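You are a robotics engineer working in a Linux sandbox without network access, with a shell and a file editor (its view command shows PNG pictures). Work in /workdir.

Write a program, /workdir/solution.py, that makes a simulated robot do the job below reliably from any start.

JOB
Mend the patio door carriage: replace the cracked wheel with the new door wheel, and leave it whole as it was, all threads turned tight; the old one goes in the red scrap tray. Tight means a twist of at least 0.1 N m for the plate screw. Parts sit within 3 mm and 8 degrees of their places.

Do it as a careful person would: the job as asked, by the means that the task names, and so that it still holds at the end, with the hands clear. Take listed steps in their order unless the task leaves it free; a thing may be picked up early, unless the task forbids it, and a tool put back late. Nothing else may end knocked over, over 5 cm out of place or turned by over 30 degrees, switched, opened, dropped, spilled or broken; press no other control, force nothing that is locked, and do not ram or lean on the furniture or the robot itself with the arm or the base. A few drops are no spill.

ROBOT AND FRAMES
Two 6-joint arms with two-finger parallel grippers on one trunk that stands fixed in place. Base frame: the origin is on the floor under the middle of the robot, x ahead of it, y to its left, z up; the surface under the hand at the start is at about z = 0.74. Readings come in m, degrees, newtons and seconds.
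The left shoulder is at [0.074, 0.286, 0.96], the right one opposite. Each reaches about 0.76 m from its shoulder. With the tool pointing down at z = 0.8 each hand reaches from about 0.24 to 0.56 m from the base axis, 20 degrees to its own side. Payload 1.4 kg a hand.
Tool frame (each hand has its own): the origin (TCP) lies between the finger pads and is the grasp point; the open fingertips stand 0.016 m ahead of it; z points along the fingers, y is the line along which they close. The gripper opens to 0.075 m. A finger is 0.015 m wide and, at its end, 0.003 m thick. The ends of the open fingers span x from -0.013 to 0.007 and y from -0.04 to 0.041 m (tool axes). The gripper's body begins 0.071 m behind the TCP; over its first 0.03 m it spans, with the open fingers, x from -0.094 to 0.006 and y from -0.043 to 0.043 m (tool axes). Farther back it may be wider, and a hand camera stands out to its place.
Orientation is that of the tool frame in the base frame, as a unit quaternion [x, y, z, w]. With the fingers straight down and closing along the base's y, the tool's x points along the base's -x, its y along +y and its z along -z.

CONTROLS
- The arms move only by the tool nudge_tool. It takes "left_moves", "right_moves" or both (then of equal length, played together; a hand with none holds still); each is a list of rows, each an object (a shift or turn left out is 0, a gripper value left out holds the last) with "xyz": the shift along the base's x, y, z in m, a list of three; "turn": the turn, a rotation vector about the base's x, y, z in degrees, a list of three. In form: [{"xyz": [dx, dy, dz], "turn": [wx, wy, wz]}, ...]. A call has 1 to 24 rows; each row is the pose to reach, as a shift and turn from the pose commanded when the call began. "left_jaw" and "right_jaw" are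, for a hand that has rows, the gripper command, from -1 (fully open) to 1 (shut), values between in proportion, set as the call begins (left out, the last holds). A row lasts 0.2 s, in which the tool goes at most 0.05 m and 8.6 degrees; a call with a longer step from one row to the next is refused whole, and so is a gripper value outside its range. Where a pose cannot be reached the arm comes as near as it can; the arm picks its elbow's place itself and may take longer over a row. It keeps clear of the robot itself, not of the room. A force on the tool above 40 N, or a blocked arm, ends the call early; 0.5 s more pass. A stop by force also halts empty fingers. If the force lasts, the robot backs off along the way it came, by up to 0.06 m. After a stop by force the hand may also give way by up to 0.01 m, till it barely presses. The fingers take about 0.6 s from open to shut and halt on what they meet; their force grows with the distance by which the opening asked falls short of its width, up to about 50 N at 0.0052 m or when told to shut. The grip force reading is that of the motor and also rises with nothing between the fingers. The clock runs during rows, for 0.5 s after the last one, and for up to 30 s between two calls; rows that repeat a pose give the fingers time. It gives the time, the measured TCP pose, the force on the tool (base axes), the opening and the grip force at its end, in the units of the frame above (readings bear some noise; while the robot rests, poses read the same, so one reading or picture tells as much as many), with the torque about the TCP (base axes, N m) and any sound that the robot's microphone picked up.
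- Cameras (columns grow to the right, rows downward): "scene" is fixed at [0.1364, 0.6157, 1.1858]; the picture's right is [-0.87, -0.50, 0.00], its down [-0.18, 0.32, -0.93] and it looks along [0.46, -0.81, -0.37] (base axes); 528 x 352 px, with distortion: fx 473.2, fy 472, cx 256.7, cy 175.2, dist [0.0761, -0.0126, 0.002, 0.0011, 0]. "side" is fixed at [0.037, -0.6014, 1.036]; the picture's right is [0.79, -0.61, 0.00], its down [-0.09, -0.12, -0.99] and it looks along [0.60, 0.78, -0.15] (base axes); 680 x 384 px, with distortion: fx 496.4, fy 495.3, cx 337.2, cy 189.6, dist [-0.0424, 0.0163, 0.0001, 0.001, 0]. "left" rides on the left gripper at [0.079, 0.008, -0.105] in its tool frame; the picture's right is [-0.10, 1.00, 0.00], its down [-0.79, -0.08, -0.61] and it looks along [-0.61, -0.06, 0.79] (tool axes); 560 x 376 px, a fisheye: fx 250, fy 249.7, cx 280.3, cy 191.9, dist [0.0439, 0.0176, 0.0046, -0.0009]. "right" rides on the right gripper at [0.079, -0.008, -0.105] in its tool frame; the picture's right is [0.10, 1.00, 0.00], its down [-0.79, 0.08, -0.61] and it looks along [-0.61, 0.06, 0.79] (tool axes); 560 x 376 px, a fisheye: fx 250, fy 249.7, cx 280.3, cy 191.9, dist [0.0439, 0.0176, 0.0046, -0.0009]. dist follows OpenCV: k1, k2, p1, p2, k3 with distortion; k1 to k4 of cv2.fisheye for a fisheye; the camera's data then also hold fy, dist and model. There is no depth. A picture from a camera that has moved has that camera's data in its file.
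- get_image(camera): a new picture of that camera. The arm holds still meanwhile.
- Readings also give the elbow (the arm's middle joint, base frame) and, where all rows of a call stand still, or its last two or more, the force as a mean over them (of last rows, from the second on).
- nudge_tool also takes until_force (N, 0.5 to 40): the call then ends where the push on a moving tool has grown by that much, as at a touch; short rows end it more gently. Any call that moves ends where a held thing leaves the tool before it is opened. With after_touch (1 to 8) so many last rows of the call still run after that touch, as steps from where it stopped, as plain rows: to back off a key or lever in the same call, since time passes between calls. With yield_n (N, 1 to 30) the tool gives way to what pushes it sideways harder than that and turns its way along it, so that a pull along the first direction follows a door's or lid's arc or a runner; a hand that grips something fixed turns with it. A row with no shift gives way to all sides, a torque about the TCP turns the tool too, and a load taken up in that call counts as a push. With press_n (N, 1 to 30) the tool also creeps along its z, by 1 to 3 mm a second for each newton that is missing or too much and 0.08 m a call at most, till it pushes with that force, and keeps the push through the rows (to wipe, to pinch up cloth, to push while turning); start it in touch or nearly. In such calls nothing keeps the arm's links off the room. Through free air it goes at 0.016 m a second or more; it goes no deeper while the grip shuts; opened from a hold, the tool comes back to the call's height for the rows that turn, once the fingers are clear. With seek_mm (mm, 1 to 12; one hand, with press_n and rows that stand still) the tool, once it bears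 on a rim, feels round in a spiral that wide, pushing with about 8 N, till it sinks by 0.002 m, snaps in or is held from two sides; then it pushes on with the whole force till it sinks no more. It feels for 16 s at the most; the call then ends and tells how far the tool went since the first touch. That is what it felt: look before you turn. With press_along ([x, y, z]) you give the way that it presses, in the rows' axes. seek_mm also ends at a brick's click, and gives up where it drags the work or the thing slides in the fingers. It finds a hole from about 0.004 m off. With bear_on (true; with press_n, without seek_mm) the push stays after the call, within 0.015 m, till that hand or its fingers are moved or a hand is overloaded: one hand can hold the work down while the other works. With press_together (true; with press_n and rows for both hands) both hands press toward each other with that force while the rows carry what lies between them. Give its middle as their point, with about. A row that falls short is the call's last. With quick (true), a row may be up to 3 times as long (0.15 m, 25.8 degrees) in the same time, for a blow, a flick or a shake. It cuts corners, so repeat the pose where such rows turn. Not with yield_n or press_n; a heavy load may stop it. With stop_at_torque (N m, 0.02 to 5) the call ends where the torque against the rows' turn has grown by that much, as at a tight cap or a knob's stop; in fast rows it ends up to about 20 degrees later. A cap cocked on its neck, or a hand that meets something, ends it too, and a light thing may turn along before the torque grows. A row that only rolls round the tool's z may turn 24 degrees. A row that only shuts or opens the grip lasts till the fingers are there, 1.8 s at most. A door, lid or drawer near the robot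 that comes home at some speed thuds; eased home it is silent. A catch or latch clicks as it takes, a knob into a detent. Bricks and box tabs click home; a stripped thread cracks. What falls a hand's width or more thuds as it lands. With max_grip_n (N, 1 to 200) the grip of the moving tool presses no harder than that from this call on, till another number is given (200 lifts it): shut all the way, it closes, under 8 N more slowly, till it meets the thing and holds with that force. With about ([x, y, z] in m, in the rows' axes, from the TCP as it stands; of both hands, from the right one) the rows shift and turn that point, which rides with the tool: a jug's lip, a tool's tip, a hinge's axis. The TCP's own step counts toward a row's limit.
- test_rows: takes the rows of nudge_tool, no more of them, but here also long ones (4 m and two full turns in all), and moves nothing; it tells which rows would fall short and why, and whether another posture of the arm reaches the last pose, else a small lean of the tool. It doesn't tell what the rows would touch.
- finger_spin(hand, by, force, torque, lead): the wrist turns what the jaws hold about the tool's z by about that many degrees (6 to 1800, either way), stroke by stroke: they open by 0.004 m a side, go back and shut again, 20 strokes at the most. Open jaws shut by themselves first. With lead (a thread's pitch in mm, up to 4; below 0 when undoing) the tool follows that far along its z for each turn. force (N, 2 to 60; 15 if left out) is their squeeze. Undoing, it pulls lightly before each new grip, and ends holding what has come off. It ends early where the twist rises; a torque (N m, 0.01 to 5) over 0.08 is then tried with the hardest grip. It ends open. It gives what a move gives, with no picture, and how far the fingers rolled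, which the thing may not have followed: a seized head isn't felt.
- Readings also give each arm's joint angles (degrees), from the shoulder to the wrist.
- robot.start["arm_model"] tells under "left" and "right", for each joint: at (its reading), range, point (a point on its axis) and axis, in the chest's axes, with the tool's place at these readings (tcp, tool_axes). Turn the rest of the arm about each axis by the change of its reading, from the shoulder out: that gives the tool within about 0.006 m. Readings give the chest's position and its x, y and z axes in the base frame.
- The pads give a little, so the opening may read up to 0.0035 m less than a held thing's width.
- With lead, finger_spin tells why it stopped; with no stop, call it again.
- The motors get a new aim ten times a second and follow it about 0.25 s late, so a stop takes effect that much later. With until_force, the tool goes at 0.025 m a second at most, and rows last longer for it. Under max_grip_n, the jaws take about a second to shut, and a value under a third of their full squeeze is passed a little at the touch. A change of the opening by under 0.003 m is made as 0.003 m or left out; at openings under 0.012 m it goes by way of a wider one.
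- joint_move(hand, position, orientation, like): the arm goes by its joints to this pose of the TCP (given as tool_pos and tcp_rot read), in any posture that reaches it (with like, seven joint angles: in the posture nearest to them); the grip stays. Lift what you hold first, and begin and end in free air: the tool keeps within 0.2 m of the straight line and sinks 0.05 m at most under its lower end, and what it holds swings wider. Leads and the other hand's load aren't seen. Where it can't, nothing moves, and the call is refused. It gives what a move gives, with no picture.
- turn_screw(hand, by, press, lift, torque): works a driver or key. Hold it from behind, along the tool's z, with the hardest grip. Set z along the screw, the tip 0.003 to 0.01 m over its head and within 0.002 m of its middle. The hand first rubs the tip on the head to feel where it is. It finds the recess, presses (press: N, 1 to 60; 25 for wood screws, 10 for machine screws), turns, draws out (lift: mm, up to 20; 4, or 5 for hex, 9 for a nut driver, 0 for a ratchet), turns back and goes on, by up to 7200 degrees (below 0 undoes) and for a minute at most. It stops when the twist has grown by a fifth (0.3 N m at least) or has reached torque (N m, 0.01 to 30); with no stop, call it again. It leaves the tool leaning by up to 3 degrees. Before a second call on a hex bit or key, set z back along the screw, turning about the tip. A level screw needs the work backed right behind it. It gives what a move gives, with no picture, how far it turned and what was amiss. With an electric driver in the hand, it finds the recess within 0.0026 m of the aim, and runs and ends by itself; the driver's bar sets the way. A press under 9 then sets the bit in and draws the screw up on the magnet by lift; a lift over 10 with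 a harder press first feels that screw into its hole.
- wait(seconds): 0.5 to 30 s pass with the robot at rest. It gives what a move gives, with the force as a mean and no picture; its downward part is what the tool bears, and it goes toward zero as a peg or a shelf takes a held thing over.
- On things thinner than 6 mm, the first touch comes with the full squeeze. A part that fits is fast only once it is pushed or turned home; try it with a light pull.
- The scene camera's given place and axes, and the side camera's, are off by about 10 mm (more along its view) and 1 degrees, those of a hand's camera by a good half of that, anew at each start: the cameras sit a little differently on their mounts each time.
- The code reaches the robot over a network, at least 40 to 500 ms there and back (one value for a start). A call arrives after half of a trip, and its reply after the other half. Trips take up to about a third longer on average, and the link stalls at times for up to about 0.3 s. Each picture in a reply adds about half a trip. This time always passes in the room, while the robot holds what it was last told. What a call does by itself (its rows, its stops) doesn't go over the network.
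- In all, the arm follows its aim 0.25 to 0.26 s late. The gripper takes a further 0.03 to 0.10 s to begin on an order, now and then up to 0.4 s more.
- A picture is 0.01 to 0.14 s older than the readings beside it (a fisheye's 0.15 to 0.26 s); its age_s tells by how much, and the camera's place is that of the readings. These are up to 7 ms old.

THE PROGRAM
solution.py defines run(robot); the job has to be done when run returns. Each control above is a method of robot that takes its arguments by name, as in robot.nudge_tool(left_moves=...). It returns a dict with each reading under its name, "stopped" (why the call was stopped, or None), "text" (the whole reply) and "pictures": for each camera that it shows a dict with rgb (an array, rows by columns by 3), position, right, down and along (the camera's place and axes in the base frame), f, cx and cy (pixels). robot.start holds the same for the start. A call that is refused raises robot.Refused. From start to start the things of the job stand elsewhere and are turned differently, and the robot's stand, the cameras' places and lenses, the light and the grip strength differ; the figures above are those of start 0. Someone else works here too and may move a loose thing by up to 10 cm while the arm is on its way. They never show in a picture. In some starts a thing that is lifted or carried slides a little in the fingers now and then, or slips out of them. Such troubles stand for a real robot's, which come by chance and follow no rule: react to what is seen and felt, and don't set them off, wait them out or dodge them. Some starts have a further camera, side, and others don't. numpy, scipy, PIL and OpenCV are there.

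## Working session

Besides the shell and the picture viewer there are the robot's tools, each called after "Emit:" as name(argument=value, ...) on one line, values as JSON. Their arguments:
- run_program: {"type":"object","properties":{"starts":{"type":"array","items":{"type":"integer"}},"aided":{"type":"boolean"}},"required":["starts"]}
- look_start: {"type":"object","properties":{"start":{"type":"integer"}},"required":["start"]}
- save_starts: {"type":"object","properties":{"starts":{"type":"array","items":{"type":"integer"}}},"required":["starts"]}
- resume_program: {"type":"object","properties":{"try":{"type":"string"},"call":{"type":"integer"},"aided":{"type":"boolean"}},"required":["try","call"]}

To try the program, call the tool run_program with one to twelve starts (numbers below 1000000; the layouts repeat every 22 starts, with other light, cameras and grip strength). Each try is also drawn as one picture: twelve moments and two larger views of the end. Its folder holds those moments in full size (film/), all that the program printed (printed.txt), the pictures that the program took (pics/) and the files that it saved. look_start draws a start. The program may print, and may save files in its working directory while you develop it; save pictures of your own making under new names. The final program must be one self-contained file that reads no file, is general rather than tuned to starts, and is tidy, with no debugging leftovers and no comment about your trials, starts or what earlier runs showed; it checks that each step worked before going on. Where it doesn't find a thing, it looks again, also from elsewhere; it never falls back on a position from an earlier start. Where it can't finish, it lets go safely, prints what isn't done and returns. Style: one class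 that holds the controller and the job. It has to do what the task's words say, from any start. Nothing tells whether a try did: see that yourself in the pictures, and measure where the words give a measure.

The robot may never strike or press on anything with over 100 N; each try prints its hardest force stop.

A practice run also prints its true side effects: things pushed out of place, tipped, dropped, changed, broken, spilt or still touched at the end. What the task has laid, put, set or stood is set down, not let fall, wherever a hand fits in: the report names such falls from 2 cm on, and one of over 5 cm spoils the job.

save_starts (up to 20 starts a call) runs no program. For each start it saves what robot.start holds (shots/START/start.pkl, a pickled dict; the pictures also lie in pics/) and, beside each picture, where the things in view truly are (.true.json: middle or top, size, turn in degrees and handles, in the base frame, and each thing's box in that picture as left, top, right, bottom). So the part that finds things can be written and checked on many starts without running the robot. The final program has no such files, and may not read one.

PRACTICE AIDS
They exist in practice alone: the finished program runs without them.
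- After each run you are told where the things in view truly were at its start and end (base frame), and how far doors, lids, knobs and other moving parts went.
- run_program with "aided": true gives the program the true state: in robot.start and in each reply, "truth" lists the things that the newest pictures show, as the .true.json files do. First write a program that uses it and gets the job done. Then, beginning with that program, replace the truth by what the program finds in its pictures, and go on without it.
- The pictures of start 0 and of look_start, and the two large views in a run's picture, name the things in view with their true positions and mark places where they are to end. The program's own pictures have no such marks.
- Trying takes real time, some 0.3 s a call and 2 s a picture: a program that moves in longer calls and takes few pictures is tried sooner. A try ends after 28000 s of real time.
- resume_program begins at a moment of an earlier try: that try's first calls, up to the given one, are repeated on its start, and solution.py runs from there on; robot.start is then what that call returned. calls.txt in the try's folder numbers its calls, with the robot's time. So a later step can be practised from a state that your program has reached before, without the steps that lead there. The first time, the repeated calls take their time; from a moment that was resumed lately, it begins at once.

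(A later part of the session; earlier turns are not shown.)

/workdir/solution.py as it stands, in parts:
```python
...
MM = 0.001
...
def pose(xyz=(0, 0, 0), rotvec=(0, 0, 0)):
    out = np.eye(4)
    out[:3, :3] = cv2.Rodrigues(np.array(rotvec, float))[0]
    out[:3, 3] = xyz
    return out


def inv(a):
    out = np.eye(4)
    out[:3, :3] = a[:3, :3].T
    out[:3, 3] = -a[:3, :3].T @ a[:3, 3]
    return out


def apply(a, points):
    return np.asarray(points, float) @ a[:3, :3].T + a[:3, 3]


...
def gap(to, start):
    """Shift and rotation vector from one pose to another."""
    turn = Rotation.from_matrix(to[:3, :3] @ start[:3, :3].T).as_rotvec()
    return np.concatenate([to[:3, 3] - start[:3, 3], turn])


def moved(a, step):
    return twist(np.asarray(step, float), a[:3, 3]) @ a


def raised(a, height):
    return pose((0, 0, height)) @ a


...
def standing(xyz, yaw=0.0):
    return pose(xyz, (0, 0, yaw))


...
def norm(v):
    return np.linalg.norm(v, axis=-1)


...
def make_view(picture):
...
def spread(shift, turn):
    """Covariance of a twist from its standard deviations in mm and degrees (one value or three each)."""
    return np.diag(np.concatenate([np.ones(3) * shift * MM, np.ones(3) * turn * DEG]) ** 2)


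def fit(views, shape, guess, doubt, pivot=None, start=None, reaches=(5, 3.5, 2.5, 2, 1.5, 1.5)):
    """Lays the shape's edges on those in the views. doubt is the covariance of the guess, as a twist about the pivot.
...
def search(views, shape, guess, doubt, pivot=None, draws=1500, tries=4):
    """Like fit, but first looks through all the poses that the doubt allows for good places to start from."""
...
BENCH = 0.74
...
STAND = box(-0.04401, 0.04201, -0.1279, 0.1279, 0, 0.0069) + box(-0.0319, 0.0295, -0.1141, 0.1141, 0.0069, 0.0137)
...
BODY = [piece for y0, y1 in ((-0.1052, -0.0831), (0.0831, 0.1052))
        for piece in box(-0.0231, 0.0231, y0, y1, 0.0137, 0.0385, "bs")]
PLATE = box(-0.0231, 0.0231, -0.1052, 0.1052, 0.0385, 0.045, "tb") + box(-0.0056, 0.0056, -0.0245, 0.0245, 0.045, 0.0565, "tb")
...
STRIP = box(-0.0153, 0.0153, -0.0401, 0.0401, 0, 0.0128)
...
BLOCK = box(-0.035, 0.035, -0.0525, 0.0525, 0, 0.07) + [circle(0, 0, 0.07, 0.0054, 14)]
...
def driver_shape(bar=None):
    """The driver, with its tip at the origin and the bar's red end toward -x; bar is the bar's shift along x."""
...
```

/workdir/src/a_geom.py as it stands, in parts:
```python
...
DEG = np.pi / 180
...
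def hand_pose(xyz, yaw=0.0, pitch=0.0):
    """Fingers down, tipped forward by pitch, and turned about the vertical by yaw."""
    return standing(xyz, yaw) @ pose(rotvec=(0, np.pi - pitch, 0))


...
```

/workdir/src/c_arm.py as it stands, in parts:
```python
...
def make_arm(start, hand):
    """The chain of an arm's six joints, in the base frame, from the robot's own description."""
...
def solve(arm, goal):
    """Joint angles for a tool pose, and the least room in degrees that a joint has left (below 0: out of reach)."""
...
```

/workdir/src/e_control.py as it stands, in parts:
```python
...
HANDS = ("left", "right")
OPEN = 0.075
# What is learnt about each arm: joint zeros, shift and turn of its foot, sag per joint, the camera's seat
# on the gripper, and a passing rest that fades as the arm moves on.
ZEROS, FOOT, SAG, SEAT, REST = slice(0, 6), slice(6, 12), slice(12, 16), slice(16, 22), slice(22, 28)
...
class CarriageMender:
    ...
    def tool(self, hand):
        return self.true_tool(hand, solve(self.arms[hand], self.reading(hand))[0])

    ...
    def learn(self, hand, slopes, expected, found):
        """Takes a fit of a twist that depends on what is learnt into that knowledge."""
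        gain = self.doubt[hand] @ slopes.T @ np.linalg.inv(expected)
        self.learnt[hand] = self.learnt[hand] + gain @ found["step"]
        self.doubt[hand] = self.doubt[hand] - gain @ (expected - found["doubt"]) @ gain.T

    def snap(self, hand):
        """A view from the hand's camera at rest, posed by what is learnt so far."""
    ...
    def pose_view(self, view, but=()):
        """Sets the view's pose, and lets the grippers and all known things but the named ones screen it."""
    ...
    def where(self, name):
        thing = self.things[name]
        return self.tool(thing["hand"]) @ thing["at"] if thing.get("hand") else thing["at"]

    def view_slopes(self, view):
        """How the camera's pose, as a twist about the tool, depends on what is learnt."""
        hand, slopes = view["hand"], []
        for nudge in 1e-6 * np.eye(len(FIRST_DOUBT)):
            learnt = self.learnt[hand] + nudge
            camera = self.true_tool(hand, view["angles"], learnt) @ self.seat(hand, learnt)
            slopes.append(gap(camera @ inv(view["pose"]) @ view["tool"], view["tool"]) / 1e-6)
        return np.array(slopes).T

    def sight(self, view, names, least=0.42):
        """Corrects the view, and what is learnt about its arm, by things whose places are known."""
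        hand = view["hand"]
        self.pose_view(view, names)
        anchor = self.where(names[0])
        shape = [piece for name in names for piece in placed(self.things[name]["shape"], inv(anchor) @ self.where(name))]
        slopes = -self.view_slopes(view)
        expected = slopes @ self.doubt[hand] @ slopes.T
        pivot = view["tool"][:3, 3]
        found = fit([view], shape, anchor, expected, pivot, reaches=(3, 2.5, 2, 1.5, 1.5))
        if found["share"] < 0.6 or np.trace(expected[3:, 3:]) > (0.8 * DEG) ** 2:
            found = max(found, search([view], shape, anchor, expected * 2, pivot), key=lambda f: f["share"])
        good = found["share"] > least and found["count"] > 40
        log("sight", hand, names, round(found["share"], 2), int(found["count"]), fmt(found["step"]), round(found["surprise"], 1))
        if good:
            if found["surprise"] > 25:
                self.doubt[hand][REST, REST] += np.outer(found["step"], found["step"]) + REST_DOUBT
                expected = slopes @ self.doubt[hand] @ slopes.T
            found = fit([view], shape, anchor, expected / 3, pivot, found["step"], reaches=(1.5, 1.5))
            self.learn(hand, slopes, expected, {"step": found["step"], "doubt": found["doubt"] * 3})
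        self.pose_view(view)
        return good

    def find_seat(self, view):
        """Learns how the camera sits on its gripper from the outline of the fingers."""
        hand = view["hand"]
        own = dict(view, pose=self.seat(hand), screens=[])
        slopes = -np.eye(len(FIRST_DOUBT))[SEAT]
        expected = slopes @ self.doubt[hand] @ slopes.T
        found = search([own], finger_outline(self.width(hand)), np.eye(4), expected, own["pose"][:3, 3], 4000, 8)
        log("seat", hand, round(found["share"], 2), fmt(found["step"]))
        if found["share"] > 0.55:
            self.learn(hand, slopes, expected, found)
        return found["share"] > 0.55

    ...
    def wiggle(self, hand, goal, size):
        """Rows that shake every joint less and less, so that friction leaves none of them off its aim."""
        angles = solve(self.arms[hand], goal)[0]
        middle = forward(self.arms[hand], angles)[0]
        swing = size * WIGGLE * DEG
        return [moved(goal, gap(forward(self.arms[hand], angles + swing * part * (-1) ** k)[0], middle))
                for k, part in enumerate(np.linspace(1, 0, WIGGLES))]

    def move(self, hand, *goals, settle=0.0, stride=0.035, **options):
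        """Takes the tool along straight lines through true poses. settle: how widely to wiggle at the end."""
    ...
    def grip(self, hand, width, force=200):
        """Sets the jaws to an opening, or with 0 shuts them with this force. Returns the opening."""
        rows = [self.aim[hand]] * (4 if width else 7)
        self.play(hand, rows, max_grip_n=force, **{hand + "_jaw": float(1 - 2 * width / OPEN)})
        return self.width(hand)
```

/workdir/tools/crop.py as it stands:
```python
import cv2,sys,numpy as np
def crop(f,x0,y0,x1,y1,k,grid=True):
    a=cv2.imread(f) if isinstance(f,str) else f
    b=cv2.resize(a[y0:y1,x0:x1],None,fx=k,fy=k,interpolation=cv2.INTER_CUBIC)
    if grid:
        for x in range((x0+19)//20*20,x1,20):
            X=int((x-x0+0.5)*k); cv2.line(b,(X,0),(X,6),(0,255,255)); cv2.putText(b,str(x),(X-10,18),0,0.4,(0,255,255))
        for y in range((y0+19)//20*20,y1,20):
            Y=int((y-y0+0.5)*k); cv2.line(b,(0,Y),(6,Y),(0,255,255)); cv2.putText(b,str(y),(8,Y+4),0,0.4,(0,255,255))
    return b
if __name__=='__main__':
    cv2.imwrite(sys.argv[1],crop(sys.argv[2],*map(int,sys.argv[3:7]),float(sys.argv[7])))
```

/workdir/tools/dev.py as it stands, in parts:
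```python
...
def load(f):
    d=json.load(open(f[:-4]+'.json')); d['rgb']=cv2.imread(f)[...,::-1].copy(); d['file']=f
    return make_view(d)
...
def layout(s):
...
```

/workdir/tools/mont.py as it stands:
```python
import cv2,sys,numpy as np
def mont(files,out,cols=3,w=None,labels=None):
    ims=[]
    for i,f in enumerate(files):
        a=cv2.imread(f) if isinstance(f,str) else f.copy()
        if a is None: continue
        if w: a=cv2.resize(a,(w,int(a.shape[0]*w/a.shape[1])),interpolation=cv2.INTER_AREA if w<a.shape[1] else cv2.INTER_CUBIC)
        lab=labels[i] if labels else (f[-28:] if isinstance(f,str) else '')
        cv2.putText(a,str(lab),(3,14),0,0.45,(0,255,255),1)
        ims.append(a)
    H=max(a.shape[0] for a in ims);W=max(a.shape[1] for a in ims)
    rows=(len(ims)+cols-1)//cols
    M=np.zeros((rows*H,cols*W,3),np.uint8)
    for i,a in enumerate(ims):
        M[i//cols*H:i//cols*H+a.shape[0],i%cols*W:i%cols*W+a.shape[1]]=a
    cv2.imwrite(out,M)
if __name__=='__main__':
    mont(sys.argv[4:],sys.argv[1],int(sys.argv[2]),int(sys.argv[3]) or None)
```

```bash
cd /workdir && cat tools/dev.py tools/base.py && cat shots/0/pics/000_right.true.json | head -150 && ls shots/0/pics runs/007_start8 && cat runs/007_start8/calls.txt | head -20
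```

```text
import sys,glob,json,pickle,time,os
_fs=sorted(glob.glob('/workdir/src/[a-y]_*.py'))
exec(''.join(open(f).read() for f in _fs))
np.set_printoptions(precision=4,suppress=True,linewidth=170)
sys.path.insert(0,'/workdir/tools')
from mont import mont
from crop import crop
def load(f):
    d=json.load(open(f[:-4]+'.json')); d['rgb']=cv2.imread(f)[...,::-1].copy(); d['file']=f
    return make_view(d)
def draw(view,items,k=3,roi=None,pad=15,col=(0,255,0)):
    pts=[project(view,apply(at,visible_edges(view,sh,at)[0])) for sh,at in items]
    allp=np.vstack(pts+[np.zeros((0,2))])
    H,W=view['rgb'].shape[:2]
    if roi is None:
        roi=(0,0,W,H) if not len(allp) else (int(max(0,allp[:,0].min()-pad)),int(max(0,allp[:,1].min()-pad)),int(min(W,allp[:,0].max()+pad)),int(min(H,allp[:,1].max()+pad)))
    if k>20: k=min(k/(roi[2]-roi[0]),0.75*k/(roi[3]-roi[1]))
    b=crop(np.ascontiguousarray(view['rgb'][...,::-1]),*roi,k)
    for i,p in enumerate(pts):
        for u in p:
            cv2.circle(b,tuple(np.round(((u-roi[:2]+0.5)*k-0.5)*16).astype(int).tolist()),16,[col,(255,0,255),(0,255,255),(255,255,0)][i%4],-1,cv2.LINE_AA,4)
    return b
def fmt(g): return np.round(np.r_[g[:3]/MM,g[3:]/DEG],2)
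def bundle(make,D,views,ats,free,iters=6,doubt=None,reach=2,shared=False,quiet=False):
    """refine dims D[free] and per-view (or shared) poses"""
    D=dict(D); ats=[a.copy() for a in ats]
    nv=1 if shared else len(views)
    P=np.linalg.inv(spread(20,10) if doubt is None else doubt)
    for it in range(iters):
        sh=make(D); shs=[make({**D,k:D[k]+1e-7}) for k in free]
        n=len(free)+6*nv; H=np.zeros((n,n)); g=np.zeros(n); res=[]
        for i,(v,at) in enumerate(zip(views,ats)):
            j=0 if shared else i
            eye=v['pose'][:3,3]; le=apply(inv(at),eye)
            E=edge_points(sh,le); pts=apply(at,E[:,:3]); keep=in_sight(v,pts)&~hidden(eye,pts,sh,at)
            if keep.sum()<3: continue
            pts=pts[keep]; u=project(v,pts); t=unit(project(v,pts+1e-5*E[keep,3:]@at[:3,:3].T)-u); nn=t[:,::-1]*(1,-1)
            off,w=find_edges(v,u,nn,reach); w=w/(1+(off/(0.4*reach))**2)**2
            J=np.zeros((len(u),n))
            for a,s2 in enumerate(shs):
                E2=edge_points(s2,le)
                if len(E2)==len(E): J[:,a]=((project(v,apply(at,E2[keep,:3]))-u)*nn).sum(1)/1e-7
            for a in range(6):
                J[:,len(free)+6*j+a]=((project(v,apply(twist(1e-6*np.eye(6)[a],at[:3,3]),pts))-u)*nn).sum(1)/1e-6
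            H+=J.T@(J*w[:,None]); g+=J.T@(w*off); res.append((w*off**2).sum()/w.sum())
        for j in range(nv): H[len(free)+6*j:len(free)+6*j+6,len(free)+6*j:len(free)+6*j+6]+=P
        H[np.arange(len(free)),np.arange(len(free))]+=1/.005**2
        x=np.linalg.solve(H,g)
        for a,k in enumerate(free): D[k]+=x[a]
        for i in range(len(views)):
            j=0 if shared else i
            ats[i]=moved(ats[i],x[len(free)+6*j:len(free)+6*j+6])
    sd=np.sqrt(np.diag(np.linalg.inv(H)))
    if not quiet: print('rms',round(float(np.sqrt(np.mean(res))),3),' '.join(f'{k}={D[k]*1000:.2f}({sd[a]*1000:.2f})' for a,k in enumerate(free)))
    return D,ats
def layout(s):
    th={}
    for k in (s,s+22,s-22):
        for f in glob.glob(f'/workdir/shots/{k}/pics/*.true.json'):
            for t in json.load(open(f))['things']:
                n=t['name']
                if n=='door wheel' and t['centre'][2]<0.755: n='new'
                th[n]=t
    return th
import numpy as np, cv2, json, glob, pickle, sys
from scipy.spatial.transform import Rotation as Rot
from scipy.optimize import least_squares
np.set_printoptions(precision=4,suppress=True,linewidth=170)
def load(f):
    d=json.load(open(f[:-4]+'.json'))
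    d['rgb']=cv2.imread(f)[...,::-1].copy()
    return d
def campose(p):
    T=np.eye(4); R=np.array([p['right'],p['down'],p['along']]).T
    T[:3,:3]=Rot.from_matrix(R).as_matrix(); T[:3,3]=p['position']; return T
def proj(p,T,P):
    Q=(np.asarray(P,float)-T[:3,3])@T[:3,:3]
    k=p['dist']
    if p['model']=='fisheye':
        r=np.hypot(Q[...,0],Q[...,1])+1e-12; t=np.arctan2(r,Q[...,2]); t2=t*t
        s=t*(1+t2*(k[0]+t2*(k[1]+t2*(k[2]+t2*k[3]))))/r
        x,y=Q[...,0]*s,Q[...,1]*s
    else:
        a,b=Q[...,0]/Q[...,2],Q[...,1]/Q[...,2]; r2=a*a+b*b; s=1+r2*(k[0]+r2*(k[1]+r2*k[4]))
        x=a*s+2*k[2]*a*b+k[3]*(r2+2*a*a); y=b*s+k[2]*(r2+2*b*b)+2*k[3]*a*b
    return np.stack([p['f']*x+p['cx'],p['fy']*y+p['cy']],-1)
def ray(p,T,uv):
    uv=np.asarray(uv,float); x=(uv[...,0]-p['cx'])/p['f']; y=(uv[...,1]-p['cy'])/p['fy']; k=p['dist']
    if p['model']=='fisheye':
        d=np.hypot(x,y)+1e-12; t=d.copy()
        for _ in range(20):
            t2=t*t; t=d/(1+t2*(k[0]+t2*(k[1]+t2*(k[2]+t2*k[3]))))
        v=np.stack([x/d*np.sin(t),y/d*np.sin(t),np.cos(t)],-1)
    else:
        a,b=x.copy(),y.copy()
        for _ in range(10):
            r2=a*a+b*b; s=1+r2*(k[0]+r2*(k[1]+r2*k[4]))
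            a,b=(x-2*k[2]*a*b-k[3]*(r2+2*a*a))/s,(y-k[2]*(r2+2*b*b)-2*k[3]*a*b)/s
        v=np.stack([a,b,np.ones_like(a)],-1); v/=np.linalg.norm(v,axis=-1,keepdims=True)
    return v@T[:3,:3].T
def onplane(p,T,uv,z,ax=2):
    d=ray(p,T,uv); return T[:3,3]+d*((z-T[ax,3])/d[...,ax])[...,None]
def mv(T,x):
    U=T.copy(); U[:3,:3]=Rot.from_rotvec(x[3:6]).as_matrix()@T[:3,:3]; U[:3,3]+=x[:3]; return U
def pnp(p,T,P,uv):
    r=least_squares(lambda x:(proj(p,mv(T,x),P)-uv).ravel(),np.zeros(6),x_scale=0.01)
    return mv(T,r.x),r.x,r.fun
{"time_s": 0.0, "things": [{"name": "door wheel", "centre": [0.6, -0.029, 0.748], "size": [0.044, 0.042, 0.016], "yaw": 132.0, "tilt": 0, "foot_top_z": [0.74, 0.756], "box": [327, 228, 346, 247]}, {"name": "door wheel", "centre": [0.484, -0.14, 0.764], "size": [0.044, 0.042, 0.016], "yaw": -90.0, "tilt": 0, "foot_top_z": [0.756, 0.772], "box": [280, 185, 306, 196]}, {"name": "side plate", "centre": [0.49, -0.1, 0.788], "size": [0.21, 0.046, 0.018], "yaw": -90.0, "tilt": 0, "foot_top_z": [0.779, 0.797], "box": [255, 193, 347, 221]}, {"name": "plate screw", "centre": [0.49, -0.006, 0.782], "size": [0.011, 0.011, 0.016], "yaw": -90.0, "tilt": 0, "foot_top_z": [0.774, 0.79]}, {"name": "plate screw", "centre": [0.49, -0.194, 0.782], "size": [0.011, 0.011, 0.016], "yaw": -90.0, "tilt": 0, "foot_top_z": [0.774, 0.79]}, {"name": "cracked wheel", "centre": [0.484, -0.06, 0.764], "size": [0.044, 0.042, 0.016], "yaw": -90.0, "tilt": 0, "foot_top_z": [0.756, 0.772], "box": [325, 188, 347, 198]}, {"name": "red scrap tray", "top": [0.536, 0.13, 0.744], "size": [0.084, 0.108], "yaw": -34.0}, {"name": "carriage body", "centre": [0.49, -0.1, 0.767], "size": [0.21, 0.046, 0.037], "yaw": -90.0, "tilt": 0, "foot_top_z": [0.748, 0.785], "box": [256, 185, 347, 210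]}, {"name": "scrap tray", "centre": [0.536, 0.13, 0.754], "size": [0.12, 0.096, 0.028], "yaw": -124.0, "tilt": 0, "foot_top_z": [0.74, 0.768], "box": [390, 190, 446, 244]}, {"name": "electric cross screwdriver", "centre": [0.6, -0.343, 0.899], "size": [0.042, 0.042, 0.134], "yaw": -94.0, "tilt": 0, "foot_top_z": [0.832, 0.966]}, {"name": "way bar (green end pushed in: it drives in; red: o", "centre": [0.595, -0.343, 0.848], "moves": "slides", "axis": [-1.0, 0.07, -0.01], "now": 0.005, "shut_open": [-0.005, 0.005]}, {"name": "electric cross screwdriver shaft", "centre": [0.6, -0.344, 0.795], "moves": "turns", "axis": [-0.01, 0.0, 1.0], "pivot": [0.601, -0.344, 0.746], "now": -0.0, "shut_open": [0.0, 360.0]}, {"name": "tool block", "centre": [0.601, -0.344, 0.775], "size": [0.105, 0.07, 0.07], "yaw": -94.0, "tilt": 0, "foot_top_z": [0.74, 0.81]}]}runs/007_start8:
calls.txt
film
film.png
pics
printed.txt
solution.py

shots/0/pics:
000_left.json
000_left.png
000_left.true.json
000_right.json
000_right.png
000_right.true.json
000_scene.json
000_scene.png
000_scene.true.json
000_side.json
000_side.png
000_side.true.json
1 2.7 s nudge_tool
2 7.7 s nudge_tool
3 7.9 s get_image
4 12.7 s nudge_tool
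5 13.0 s get_image
6 16.3 s nudge_tool
7 16.6 s get_image
8 20.7 s nudge_tool
9 21.0 s get_image
10 26.6 s nudge_tool
11 26.9 s get_image
12 32.6 s nudge_tool
13 33.1 s get_image
14 37.6 s nudge_tool
15 37.9 s get_image
16 41.5 s nudge_tool
17 41.8 s get_image
18 46.1 s nudge_tool
19 46.3 s get_image
20 49.8 s nudge_tool
```

View /workdir/start0/pics/000_side.png

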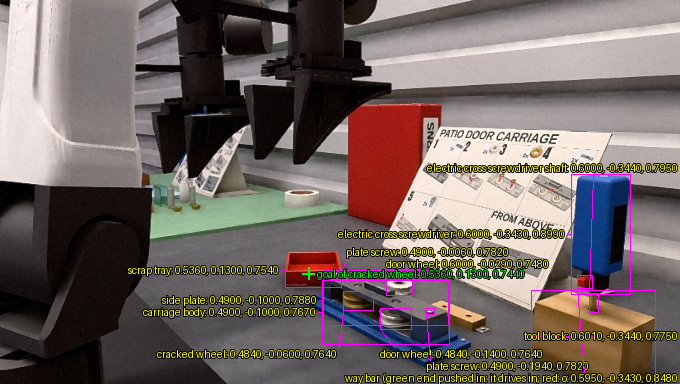

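View /workdir/start0/pics/000_right.png

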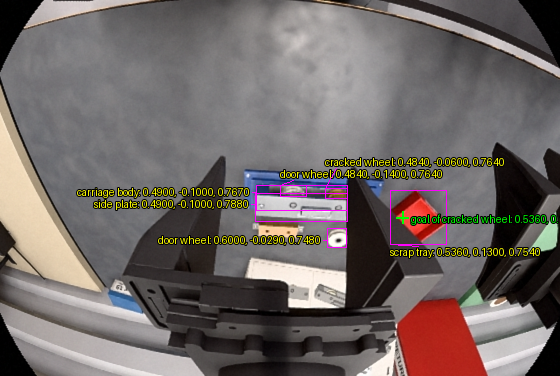

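```bash
cd /workdir && cat > tools/t10.py <<'EOF'
exec(open('/workdir/tools/dev.py').read())
st=pickle.load(open('shots/0/start.pkl','rb'))
arms={h:make_arm(st,h) for h in HANDS}
def minpitch(h,xyz,yaws,need=5,ps=range(0,80,5)):
    for p in ps:
        ok=[y for y in yaws if solve(arms[h],hand_pose(xyz,y*DEG,p*DEG))[1]>need]
        if ok: return p,(min(ok),max(ok))
    return None
for s in range(22):
    L=layout(s); c=np.array(L['carriage body']['centre']); n=L.get('new'); t=L['scrap tray']['centre']; b=L['tool block']
    print(s,c[:2],'rib R',minpitch('right',(c[0],c[1],.84),[90]),minpitch('right',(c[0],c[1],.84),[0]),'L',minpitch('left',(c[0],c[1],.84),[-90]),minpitch('left',(c[0],c[1],.84),[0]),
      '| pin L',minpitch('left',(c[0],c[1]+.04,.83),range(-90,91,15)),
      '| new',np.array(n['centre'][:2]) if n else None,minpitch('right',(n['centre'][0],n['centre'][1],.81),range(-90,91,15)) if n else None,
      '| tray',np.array(t[:2]),minpitch('right',(t[0],t[1],.82),range(-90,91,15)))
print('bar push')
for x in (0.3,0.35,0.4,0.45):
  for zt in (0.92,0.95,0.98):
    for p in (20,35,48):
        r=solve(arms['right'],hand_pose((x,0,zt),45*DEG,p*DEG))[1]
        print(x,zt,p,round(r),[round(solve(arms['left'],hand_pose((x,0,zt-.07),-45*DEG,q*DEG))[1]) for q in (60,70,80,90)],end=' | ')
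    print()
EOF
python3 tools/t10.py
```

```text
0 [ 0.49 -0.1 ] rib R (0, (90, 90)) (0, (0, 0)) L (35, (-90, -90)) (35, (0, 0)) | pin L (20, (-45, -30)) | new [ 0.6   -0.029] (30, (15, 45)) | tray [0.536 0.13 ] (40, (30, 60))
1 [ 0.49 -0.1 ] rib R (0, (90, 90)) (0, (0, 0)) L (35, (-90, -90)) (35, (0, 0)) | pin L (20, (-45, -30)) | new [ 0.357 -0.237] (0, (-90, 90)) | tray [0.557 0.178] (55, (30, 60))
2 [0.49 0.  ] rib R (15, (90, 90)) (15, (0, 0)) L (15, (-90, -90)) (15, (0, 0)) | pin L (0, (45, 75)) | new [ 0.371 -0.125] (0, (-90, 90)) | tray [0.611 0.108] (50, (30, 30))
3 [ 0.49 -0.1 ] rib R (0, (90, 90)) (0, (0, 0)) L (35, (-90, -90)) (35, (0, 0)) | pin L (20, (-45, -30)) | new [0.582 0.   ] (30, (15, 45)) | tray [0.509 0.137] (35, (45, 45))
4 [ 0.54 -0.2 ] rib R (0, (90, 90)) (5, (0, 0)) L (75, (-90, -90)) (75, (0, 0)) | pin L (45, (-45, -45)) | new [ 0.69  -0.207] (40, (-15, 30)) | tray [0.659 0.032] (50, (30, 30))
5 [ 0.49 -0.05] rib R (5, (90, 90)) (5, (0, 0)) L (25, (-90, -90)) (25, (0, 0)) | pin L (0, (75, 75)) | new [ 0.348 -0.027] (0, (-75, 90)) | tray [0.566 0.166] (55, (30, 60))
6 [ 0.49 -0.05] rib R (5, (90, 90)) (5, (0, 0)) L (25, (-90, -90)) (25, (0, 0)) | pin L (0, (75, 75)) | new [ 0.647 -0.001] (45, (15, 45)) | tray [0.418 0.17 ] (30, (30, 75))
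7 [ 0.44 -0.2 ] rib R (0, (90, 90)) (0, (0, 0)) L (45, (-90, -90)) (55, (0, 0)) | pin L (30, (-75, -30)) | new [ 0.579 -0.121] (20, (-30, 60)) | tray [0.55  0.008] (25, (15, 45))
8 [ 0.49 -0.1 ] rib R (0, (90, 90)) (0, (0, 0)) L (35, (-90, -90)) (35, (0, 0)) | pin L (20, (-45, -30)) | new [ 0.584 -0.009] (30, (15, 45)) | tray [0.577 0.102] (45, (15, 60))
9 [ 0.49 -0.1 ] rib R (0, (90, 90)) (0, (0, 0)) L (35, (-90, -90)) (35, (0, 0)) | pin L (20, (-45, -30)) | new [ 0.386 -0.076] (0, (-75, 90)) | tray [0.381 0.106] (0, (-60, -45))
10 [ 0.54 -0.2 ] rib R (0, (90, 90)) (5, (0, 0)) L (75, (-90, -90)) (75, (0, 0)) | pin L (45, (-45, -45)) | new [ 0.632 -0.152] (30, (-15, 45)) | tray [0.573 0.028] (35, (0, 60))
11 [ 0.49 -0.1 ] rib R (0, (90, 90)) (0, (0, 0)) L (35, (-90, -90)) (35, (0, 0)) | pin L (20, (-45, -30)) | new [0.487 0.081] (25, (15, 75)) | tray [0.633 0.03 ] (45, (15, 45))
12 [ 0.49 -0.1 ] rib R (0, (90, 90)) (0, (0, 0)) L (35, (-90, -90)) (35, (0, 0)) | pin L (20, (-45, -30)) | new [ 0.63  -0.015] (40, (15, 45)) | tray [0.527 0.141] (40, (30, 60))
13 [ 0.49 -0.1 ] rib R (0, (90, 90)) (0, (0, 0)) L (35, (-90, -90)) (35, (0, 0)) | pin L (20, (-45, -30)) | new [0.391 0.006] (0, (-75, 90)) | tray [0.608 0.112] (50, (30, 30))
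14 [ 0.49 -0.1 ] rib R (0, (90, 90)) (0, (0, 0)) L (35, (-90, -90)) (35, (0, 0)) | pin L (20, (-45, -30)) | new [ 0.358 -0.114] (0, (-75, 90)) | tray [0.622 0.124] (60, (15, 60))
15 [ 0.49 -0.05] rib R (5, (90, 90)) (5, (0, 0)) L (25, (-90, -90)) (25, (0, 0)) | pin L (0, (75, 75)) | new [ 0.395 -0.035] (0, (-75, 90)) | tray [0.494 0.175] (40, (45, 60))
16 [0.49 0.  ] rib R (15, (90, 90)) (15, (0, 0)) L (15, (-90, -90)) (15, (0, 0)) | pin L (0, (45, 75)) | new [ 0.373 -0.005] (0, (-75, 90)) | tray [0.62  0.088] (50, (30, 45))
17 [ 0.54 -0.2 ] rib R (0, (90, 90)) (5, (0, 0)) L (75, (-90, -90)) (75, (0, 0)) | pin L (45, (-45, -45)) | new [ 0.457 -0.181] (0, (-90, 90)) | tray [0.493 0.01 ] (0, (-75, -75))
18 [ 0.49 -0.15] rib R (0, (90, 90)) (0, (0, 0)) L (45, (-90, -90)) (50, (0, 0)) | pin L (30, (-60, -15)) | new [ 0.374 -0.301] (0, (-90, 90)) | tray [ 0.621 -0.002] (40, (15, 45))
19 [ 0.44 -0.2 ] rib R (0, (90, 90)) (0, (0, 0)) L (45, (-90, -90)) (55, (0, 0)) | pin L (30, (-75, -30)) | new [ 0.306 -0.152] (0, (-90, 90)) | tray [ 0.563 -0.115] (0, (-90, -90))
20 [0.49 0.  ] rib R (15, (90, 90)) (15, (0, 0)) L (15, (-90, -90)) (15, (0, 0)) | pin L (0, (45, 75)) | new [0.513 0.181] (45, (30, 60)) | tray [0.606 0.066] (45, (15, 45))
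21 [ 0.49 -0.1 ] rib R (0, (90, 90)) (0, (0, 0)) L (35, (-90, -90)) (35, (0, 0)) | pin L (20, (-45, -30)) | new [ 0.656 -0.072] (40, (0, 45)) | tray [0.526 0.142] (40, (30, 60))
bar push
0.3 0.92 20 38 [12, 8, -91, -657] | 0.3 0.92 35 29 [12, 8, -91, -657] | 0.3 0.92 48 22 [12, 8, -91, -657] | 
0.3 0.95 20 37 [13, 9, 6, -424] | 0.3 0.95 35 31 [13, 9, 6, -424] | 0.3 0.95 48 24 [13, 9, 6, -424] | 
0.3 0.98 20 30 [15, 10, 6, -178] | 0.3 0.98 35 34 [15, 10, 6, -178] | 0.3 0.98 48 27 [15, 10, 6, -178] | 
0.35 0.92 20 36 [15, 12, 1, -466] | 0.35 0.92 35 33 [15, 12, 1, -466] | 0.35 0.92 48 25 [15, 12, 1, -466] | 
0.35 0.95 20 34 [16, 12, 10, -278] | 0.35 0.95 35 35 [16, 12, 10, -278] | 0.35 0.95 48 27 [16, 12, 10, -278] | 
0.35 0.98 20 28 [18, 13, 10, -81] | 0.35 0.98 35 38 [18, 13, 10, -81] | 0.35 0.98 48 30 [18, 13, 10, -81] | 
0.4 0.92 20 30 [20, 16, 8, -279] | 0.4 0.92 35 38 [20, 16, 8, -279] | 0.4 0.92 48 29 [20, 16, 8, -279] | 
0.4 0.95 20 27 [21, 17, 14, -133] | 0.4 0.95 35 39 [21, 17, 14, -133] | 0.4 0.95 48 32 [21, 17, 14, -133] | 
0.4 0.98 20 23 [22, 18, 14, 1] | 0.4 0.98 35 36 [22, 18, 14, 1] | 0.4 0.98 48 34 [22, 18, 14, 1] | 
0.45 0.92 20 22 [25, 21, 15, -111] | 0.45 0.92 35 36 [25, 21, 15, -111] | 0.45 0.92 48 35 [25, 21, 15, -111] | 
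0.45 0.95 20 17 [26, 22, 19, 0] | 0.45 0.95 35 33 [26, 22, 19, 0] | 0.45 0.95 48 37 [26, 22, 19, 0] | 
0.45 0.98 20 11 [27, 23, 19, 7] | 0.45 0.98 35 30 [27, 23, 19, 7] | 0.45 0.98 48 39 [27, 23, 19, 7] | 
```

```bash
cd /workdir && python3 - <<'EOF'
s=open('src/e_control.py').read()
s=s.replace('''OPEN = 0.075
''','''OPEN = 0.075
WIGGLE = np.array([0.6, 0.7, -1.0, 1.2, 1.2, 1.5]) * DEG
''')
s=s.replace('swing = size * WIGGLE * DEG','swing = size * WIGGLE').replace('np.linspace(1, 0, WIGGLES)','np.linspace(1, 0, 7)')
s=s.replace('''    def view_slopes(self, view):
        """How the camera's pose, as a twist about the tool, depends on what is learnt."""
        hand, slopes = view["hand"], []
''','''    def view_slopes(self, view, pivot):
        """How the camera's pose, as a twist about the pivot, depends on what is learnt."""
        hand, slopes, here = view["hand"], [], pose(pivot)
''').replace('''gap(camera @ inv(view["pose"]) @ view["tool"], view["tool"])''','''gap(camera @ inv(view["pose"]) @ here, here)''')
s=s.replace('''        slopes = -self.view_slopes(view)
        expected = slopes @ self.doubt[hand] @ slopes.T
        pivot = view["tool"][:3, 3]
''','''        pivot = view["tool"][:3, 3]
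        slopes = -self.view_slopes(view, pivot)
        expected = slopes @ self.doubt[hand] @ slopes.T
''')
s=s.replace('''    def find_seat(self, view):''','''    def locate(self, view, name, doubt, least=0.42):
        """Finds a loose thing near where it is thought to be, and learns from the bench that it stands on."""
        hand, thing = view["hand"], self.things[name]
        self.pose_view(view, [name])
        pivot = thing["at"][:3, 3]
        slopes = -self.view_slopes(view, pivot)
        expected = slopes @ self.doubt[hand] @ slopes.T + doubt
        found = search([view], thing["shape"], thing["at"], expected)
        log("locate", hand, name, round(found["share"], 2), int(found["count"]), fmt(found["step"]), round(found["surprise"], 1))
        good = found["share"] > least and found["count"] > 15
        if good:
            found = fit([view], thing["shape"], thing["at"], expected / 3, pivot, found["step"], reaches=(1.5, 1.5))
            self.learn(hand, slopes, expected, {"step": found["step"], "doubt": found["doubt"] * 3})
            thing["at"] = moved(thing["at"], doubt @ np.linalg.solve(expected, found["step"]))
        self.pose_view(view)
        return good

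    def find_seat(self, view):''')
open('src/e_control.py','w').write(s)
EOF
cat > tools/debug_tail.py <<'EOF'


import pickle, base64, zlib
np.set_printoptions(precision=4,suppress=True,linewidth=200)
def fmt(g): return np.round(np.r_[g[:3]/MM,g[3:]/DEG],1)
_log=open('log.txt','w')
def log(*a): print(*a,file=_log,flush=True)
def truth(o,name,near=None):
    ts=[t for t in o['truth'] if t['name']==name or (name=='bar' and t['name'].startswith('way'))]
    if near is not None: ts.sort(key=lambda t:norm(np.array(t['centre'])-near))
    return ts[0] if ts else None
class Counted:
    def __init__(s,robot,n=0): s.r=robot; s.n=n; s.start=robot.start; s.Refused=robot.Refused
    def __getattr__(s,k):
        f=getattr(s.r,k)
        def g(**a):
            out=f(**a); s.n+=1; s.last=out
            return out
        return g
def checkpoint(m,name):
    d={k:v for k,v in m.__dict__.items() if k not in('robot',)}
    d['state']={k:v for k,v in d['state'].items() if k!='pictures'}
    pickle.dump((m.robot.n,d),open(f'ck_{name}.pkl','wb')); log('=== checkpoint',name,'call',m.robot.n,'clock',m.state['clock'])
def restore(robot):
    n,d=pickle.loads(zlib.decompress(base64.b64decode(CK)))
    m=CarriageMender.__new__(CarriageMender); m.__dict__.update(d); m.robot=Counted(robot,n); return m
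def keep(view,name):
    pickle.dump({k:v for k,v in view.items() if k not in('edge maps','image')},open(f'v_{name}.pkl','wb'))
EOF
cat > tools/build.sh <<'EOF'
#!/bin/bash
# usage: build.sh experiment.py [checkpoint.pkl]
cd /workdir; cat src/[a-y]_*.py tools/debug_tail.py "$1" > solution.py
if [ -n "$2" ]; then python3 - "$2" >> solution.py <<'EOP'
import sys,zlib,base64,pickle
b=open(sys.argv[1],'rb').read()
print("\nCK=%r"%base64.b64encode(zlib.compress(b)))
print('resume at call',pickle.loads(b)[0],file=sys.stderr)
EOP
fi
python3 -m py_compile solution.py
EOF
cat >> tools/dev.py <<'EOF'
def kept(f):
    v=pickle.load(open(f,'rb')); v['image']=cv2.GaussianBlur(np.asarray(v['rgb'],np.float32),(0,0),0.6); return v
def ck(f):
    n,d=pickle.load(open(f,'rb')); m=CarriageMender.__new__(CarriageMender); m.__dict__.update(d); return m
def log(*a): print(*a)
EOF
cat > exp/e2.py <<'EOF'
def run(robot):
    robot=Counted(robot)
    m=CarriageMender(robot)
    for h in HANDS:
        v=make_view(robot.start['pictures'][h]); v['hand']=h; m.find_seat(v)
    c=truth(robot.start,'carriage body')['centre']; C=standing((c[0],c[1],BENCH))
    m.things['carriage']={'shape':STAND+BODY+PLATE,'at':C}
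    m.things['strip']={'shape':STRIP,'at':C@pose((.0953,-.06,0))}
    b=truth(robot.start,'tool block'); d=truth(robot.start,'electric cross screwdriver')
    m.move('right',hand_pose((.33,-.3,1.0)))
    for xyz,yaw,p in (((-.1,.1,.2),-30,25),((-.06,.1,.12),-45,45),((-.1,.12,.14),-45,60)):
        m.move('left',hand_pose(apply(C,xyz),yaw*DEG,p*DEG),settle=1); m.sight(m.snap('left'),['carriage','strip'])
    m.move('left',hand_pose((.3,.25,1.0)))
    for xyz,yaw,p in (((-.1,-.03,.2),0,10),((-.05,-.02,.12),40,10),((-.08,-.06,.2),20,35)):
        m.move('right',hand_pose(apply(C,xyz),yaw*DEG,p*DEG),settle=1); m.sight(m.snap('right'),['carriage','strip'])
    B=standing((b['centre'][0],b['centre'][1],BENCH),(b['yaw']+90)*DEG)
    m.things['block']={'shape':BLOCK,'at':B}
    D=standing((b['centre'][0],b['centre'][1],.746),(d['yaw']+90)*DEG)
    m.things['driver']={'shape':driver_shape(-.005),'at':D}
    P=30*DEG
    G=hand_pose((0,0,.172),0,P)
    for back in (.11,.06):
        m.move('right',m.where('driver')@G@pose((0,0,-back))@np.eye(4) if back<.1 else m.where('driver')@pose((-.1,0,.04))@G,settle=1)
        v=m.snap('right')
        m.locate(v,'block',spread((5,5,.1),(.05,.05,3)))
        m.locate(v,'driver',spread((3,3,.3),(1,1,5)))
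        keep(v,f'pre{back}')
        log('block',fmt(gap(m.where('block'),B)),'driver',fmt(gap(m.where('driver'),D)))
    m.move('right',m.where('driver')@G,settle=.7)
    v=m.snap('right'); keep(v,'at')
    checkpoint(m,'before_grip')
    log('width',m.grip('right',0),m.state['right_grip_force'])
    v=m.snap('right'); keep(v,'gripped')
    log([t for t in m.state['truth'] if 'elec' in t['name'] or 'block' in t['name']] if 'truth' in m.state else '')
    T=m.tool('right')
    m.things['driver'].update(hand='right',at=inv(T)@m.where('driver'))
    m.load['right']=.3
    m.move('right',raised(T,.085),stride=.015)
    v=m.snap('right'); keep(v,'lifted')
    log([t for t in robot.last['truth'] if 'elec' in t['name'] or 'block' in t['name']])
    m.move('right',hand_pose((.45,-.25,1.01),0,P),hand_pose((.42,0,1.0),45*DEG,P),settle=.7)
    v=m.snap('right'); keep(v,'front')
    log([t for t in robot.last['truth'] if 'elec' in t['name'] or 'block' in t['name']])
    checkpoint(m,'front')
    robot.get_image(camera='side')
EOF
tools/build.sh exp/e2.py
```

```text
(no output)
```

Emit:
run_program(starts=[0], aided=true)

```text
start 0: the program ran to its end; ended at 57 s after 28 calls; force stops 0; side effects: bog block power is still touched; picture: runs/008_start0/film.png
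truly, at the start (base frame, m): door wheel middle [0.6, -0.029, 0.748], turned 132.0 degrees; door wheel middle [0.484, -0.14, 0.764], turned -90.0 degrees; side plate middle [0.49, -0.1, 0.788], turned -90.0 degrees; plate screw middle [0.49, -0.006, 0.782], turned -90.0 degrees; plate screw middle [0.49, -0.194, 0.782], turned -90.0 degrees; cracked wheel middle [0.484, -0.06, 0.764], turned -90.0 degrees; red scrap tray top [0.536, 0.13, 0.744], turned -34.0 degrees; carriage body middle [0.49, -0.1, 0.767], turned -90.0 degrees; scrap tray middle [0.536, 0.13, 0.754], turned -124.0 degrees; electric cross screwdriver middle [0.6, -0.343, 0.899], turned -94.0 degrees; way bar (green end pushed in: it drives in; red: o middle [0.595, -0.343, 0.848], slid to 0.005 (shut -0.005, open 0.005); electric cross screwdriver shaft middle [0.6, -0.344, 0.795], turned to -0.0 degrees (shut 0.0, open 360.0); tool block middle [0.601, -0.344, 0.775], turned -94.0 degrees
truly, at the end (base frame, m): door wheel middle [0.6, -0.029, 0.748], turned 132.0 degrees; spacer ring middle [0.484, -0.06, 0.775], turned -90.0 degrees; door wheel middle [0.484, -0.14, 0.764], turned -90.0 degrees; side plate middle [0.49, -0.1, 0.788], turned -90.0 degrees; plate screw middle [0.49, -0.006, 0.782], turned -90.0 degrees; plate screw middle [0.49, -0.194, 0.782], turned -90.0 degrees; cracked wheel middle [0.484, -0.06, 0.764], turned -90.0 degrees; red scrap tray top [0.536, 0.13, 0.744], turned -34.0 degrees; electric cross screwdriver middle [0.413, -0.007, 0.97], turned -45.0 degrees; way bar (green end pushed in: it drives in; red: o middle [0.408, -0.013, 0.92], slid to 0.005 (shut -0.005, open 0.005); electric cross screwdriver shaft middle [0.41, -0.011, 0.866], turned to 0.0 degrees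 (shut 0.0, open 360.0); carriage body middle [0.49, -0.1, 0.767], turned -90.0 degrees; scrap tray middle [0.536, 0.13, 0.754], turned -124.0 degrees; leaflet middle [0.822, -0.029, 0.873], turned -101.0 degrees; tool block middle [0.596, -0.343, 0.775], turned -94.0 degrees
truly, parts that move: way bar (green end pushed in: it drives in; red: o slides from -5 (shut) to 5 (open) mm: 5 at the start, 5 to 5 on the way, 5 at the end; electric cross screwdriver shaft turns from 0 (shut) to 360 (open) degrees: -0 at the start, -0 to -0 on the way, 0 at the end
```

```bash
cd /workdir && cut -c1-700 runs/008_start0/log.txt; ls runs/008_start0 runs/008_start0/pics
```

```text
seat left 0.94 [-2.   1.6  4.7  0.   0.2  0.1]
seat right 0.93 [ 0.5  4.9  5.2  0.1  0.2 -0.1]
   play right 7 [-1.3 -0.8 -0.7 -0.1  0.1 -0. ] [-1.3, -0.2, -0.4] 0.075  
   play left 17 [-0.7  0.7  1.8 -0.1 -0.1 -0.2] [-0.8, -0.7, 0.4] 0.075  
sight left ['carriage', 'strip'] 0.85 715 [ 6.6  4.  -2.7  1.9  1.1 -5.1] 1.7
   play left 14 [ 0.3  0.2 -1.8  0.1  0.3  0.1] [-0.8, -0.1, 0.7] 0.075  
sight left ['carriage', 'strip'] 0.83 638 [ 0.3 -1.5  0.9 -0.  -0.2  0.2] 0.6
   play left 12 [-1.1 -1.1 -1.8  0.2  0.2  0.1] [1.4, -0.8, -0.7] 0.075  
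sight left ['carriage', 'strip'] 0.83 585 [-0.8 -1.3 -1.3  0.   0.   0. ] 2.7
   play left 18 [-0.3  0.1  1.1 -0.3 -0.5 -0.2] [-0.1, -0.5, -0.8] 0.075  
   play right 16 [1.1 0.1 0.  0.1 0.  0. ] [0.5, 0.3, -0.2] 0.075  
sight right ['carriage', 'strip'] 0.88 652 [ 0.9  4.2  2.5  1.1 -1.2  1.5] 0.2
   play right 17 [-1.6  0.9 -2.2 -0.3 -0.  -0.1] [1.1, -0.2, 0.5] 0.075  
sight right ['carriage', 'strip'] 0.86 581 [-0.6  0.6 -0.2  0.1 -0.2  0. ] 0.7
   play right 15 [-0.3 -0.7  0.9  0.1  0.2  0.2] [0.4, 0.5, -1.0] 0.075  
sight right ['carriage', 'strip'] 0.85 687 [ 0.8 -0.7  0.9 -0.4 -0.2 -0.2] 2.0
   play right 16 [ 0.3  0.3 -0.1 -0.1 -0.1  0. ] [0.8, 0.2, -0.2] 0.075  
locate right block 0.94 143 [ 1.1 -2.   1.6 -0.3 -0.2  0.3] 1.0
locate right driver 0.81 123 [ 0.5 -1.4  0.1 -0.3 -0.2  0.2] 0.3
block [ 0.2 -1.1  0.  -0.  -0.   0.4] driver [ 0.2 -0.8  0.  -0.2 -0.   0.3]
   play right 11 [-0.  -0.   2.4 -0.  -0.1  0. ] [-0.1, -0.5, 0.1] 0.075  
locate right block 0.95 92 [-0.1  0.2  0.1 -0.1 -0.1 -0. ] 0.1
locate right driver 0.77 96 [-0.6 -0.1 -0.6  0.  -0.2 -0.5] 0.6
block [ 0.  -0.7  0.  -0.  -0.   0.4] driver [-0.4 -0.8 -0.  -0.2 -0.2 -0.2]
   play right 11 [ 0.4  0.  -0.9 -0.  -0.  -0.1] [-1.4, -0.5, 0.4] 0.075  
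=== checkpoint before_grip call 20 clock 43.9
   play right 7 [ 0.2  0.2 -0.3 -0.  -0.  -0. ] [-1.1, 0.9, -0.2] 0.0418  {'max_grip_n': 200, 'right_jaw': 1.0}
width 0.0418 49.8
[{'name': 'electric cross screwdriver', 'centre': [0.6, -0.344, 0.899], 'size': [0.042, 0.042, 0.134], 'yaw': -94.0, 'tilt': 0, 'foot_top_z': [0.832, 0.966]}, {'name': 'electric cross screwdriver shaft', 'centre': [0.6, -0.344, 0.795], 'moves': 'turns', 'axis': [-0.01, 0.0, 1.0], 'pivot': [0.601, -0.344, 0.746], 'now': 0.0, 'shut_open': [0.0, 360.0]}, {'name': 'tool block', 'centre': [0.601, -0.344, 0.775], 'size': [0.105, 0.07, 0.07], 'yaw': -94.0, 'tilt': 0, 'foot_top_z': [0.74, 0.81]}]
   play right 9 [ -5.2   0.7 -18.3   0.4   3.3   0.1] [-3.3, 0.4, -5.7] 0.0418  
[{'name': 'electric cross screwdriver', 'centre': [0.592, -0.343, 0.965], 'size': [0.042, 0.042, 0.134], 'yaw': -94.0, 'tilt': 3, 'foot_top_z': [0.897, 1.033]}, {'name': 'electric cross screwdriver shaft', 'centre': [0.586, -0.343, 0.861], 'moves': 'turns', 'axis': [0.05, -0.01, 1.0], 'pivot': [0.584, -0.342, 0.812], 'now': 0.0, 'shut_open': [0.0, 360.0]}, {'name': 'tool block', 'centre': [0.596, -0.343, 0.775], 'size': [0.105, 0.07, 0.07], 'yaw': -94.0, 'tilt': 0, 'foot_top_z': [0.74, 0.81]}]
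   play right 24 [ -5.6  -5.7 -13.   -2.1   2.2  -0.2] [-0.6, -1.2, -3.4] 0.0418  
   play right 1 [ -5.5  -5.7 -12.9  -2.1   2.2  -0.2] [-1.8, -0.7, -3.9] 0.0418  
[{'name': 'electric cross screwdriver', 'centre': [0.413, -0.007, 0.97], 'size': [0.042, 0.042, 0.134], 'yaw': -45.0, 'tilt': 3, 'foot_top_z': [0.902, 1.038]}, {'name': 'electric cross screwdriver shaft', 'centre': [0.41, -0.011, 0.866], 'moves': 'turns', 'axis': [0.04, 0.03, 1.0], 'pivot': [0.408, -0.013, 0.817], 'now': 0.0, 'shut_open': [0.0, 360.0]}, {'name': 'tool block', 'centre': [0.596, -0.343, 0.775], 'size': [0.105, 0.07, 0.07], 'yaw': -94.0, 'tilt': 0, 'foot_top_z': [0.74, 0.81]}]
=== checkpoint front call 27 clock 56.4
runs/008_start0:
calls.txt
ck_before_grip.pkl
ck_front.pkl
film
film.png
log.txt
pics
printed.txt
solution.py
v_at.pkl
v_front.pkl
v_gripped.pkl
v_lifted.pkl
v_pre0.06.pkl
v_pre0.11.pkl

runs/008_start0/pics:
000_left.json
000_left.png
000_right.json
000_right.png
000_scene.json
000_scene.png
000_side.json
000_side.png
004_left.json
004_left.png
006_left.json
006_left.png
009_left.json
009_left.png
013_right.json
013_right.png
015_right.json
015_right.png
018_right.json
018_right.png
021_right.json
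021_right.png
023_right.json
023_right.png
026_right.json
026_right.png
028_right.json
028_right.png
031_right.json
031_right.png
035_right.json
035_right.png
036_side.json
036_side.png
```

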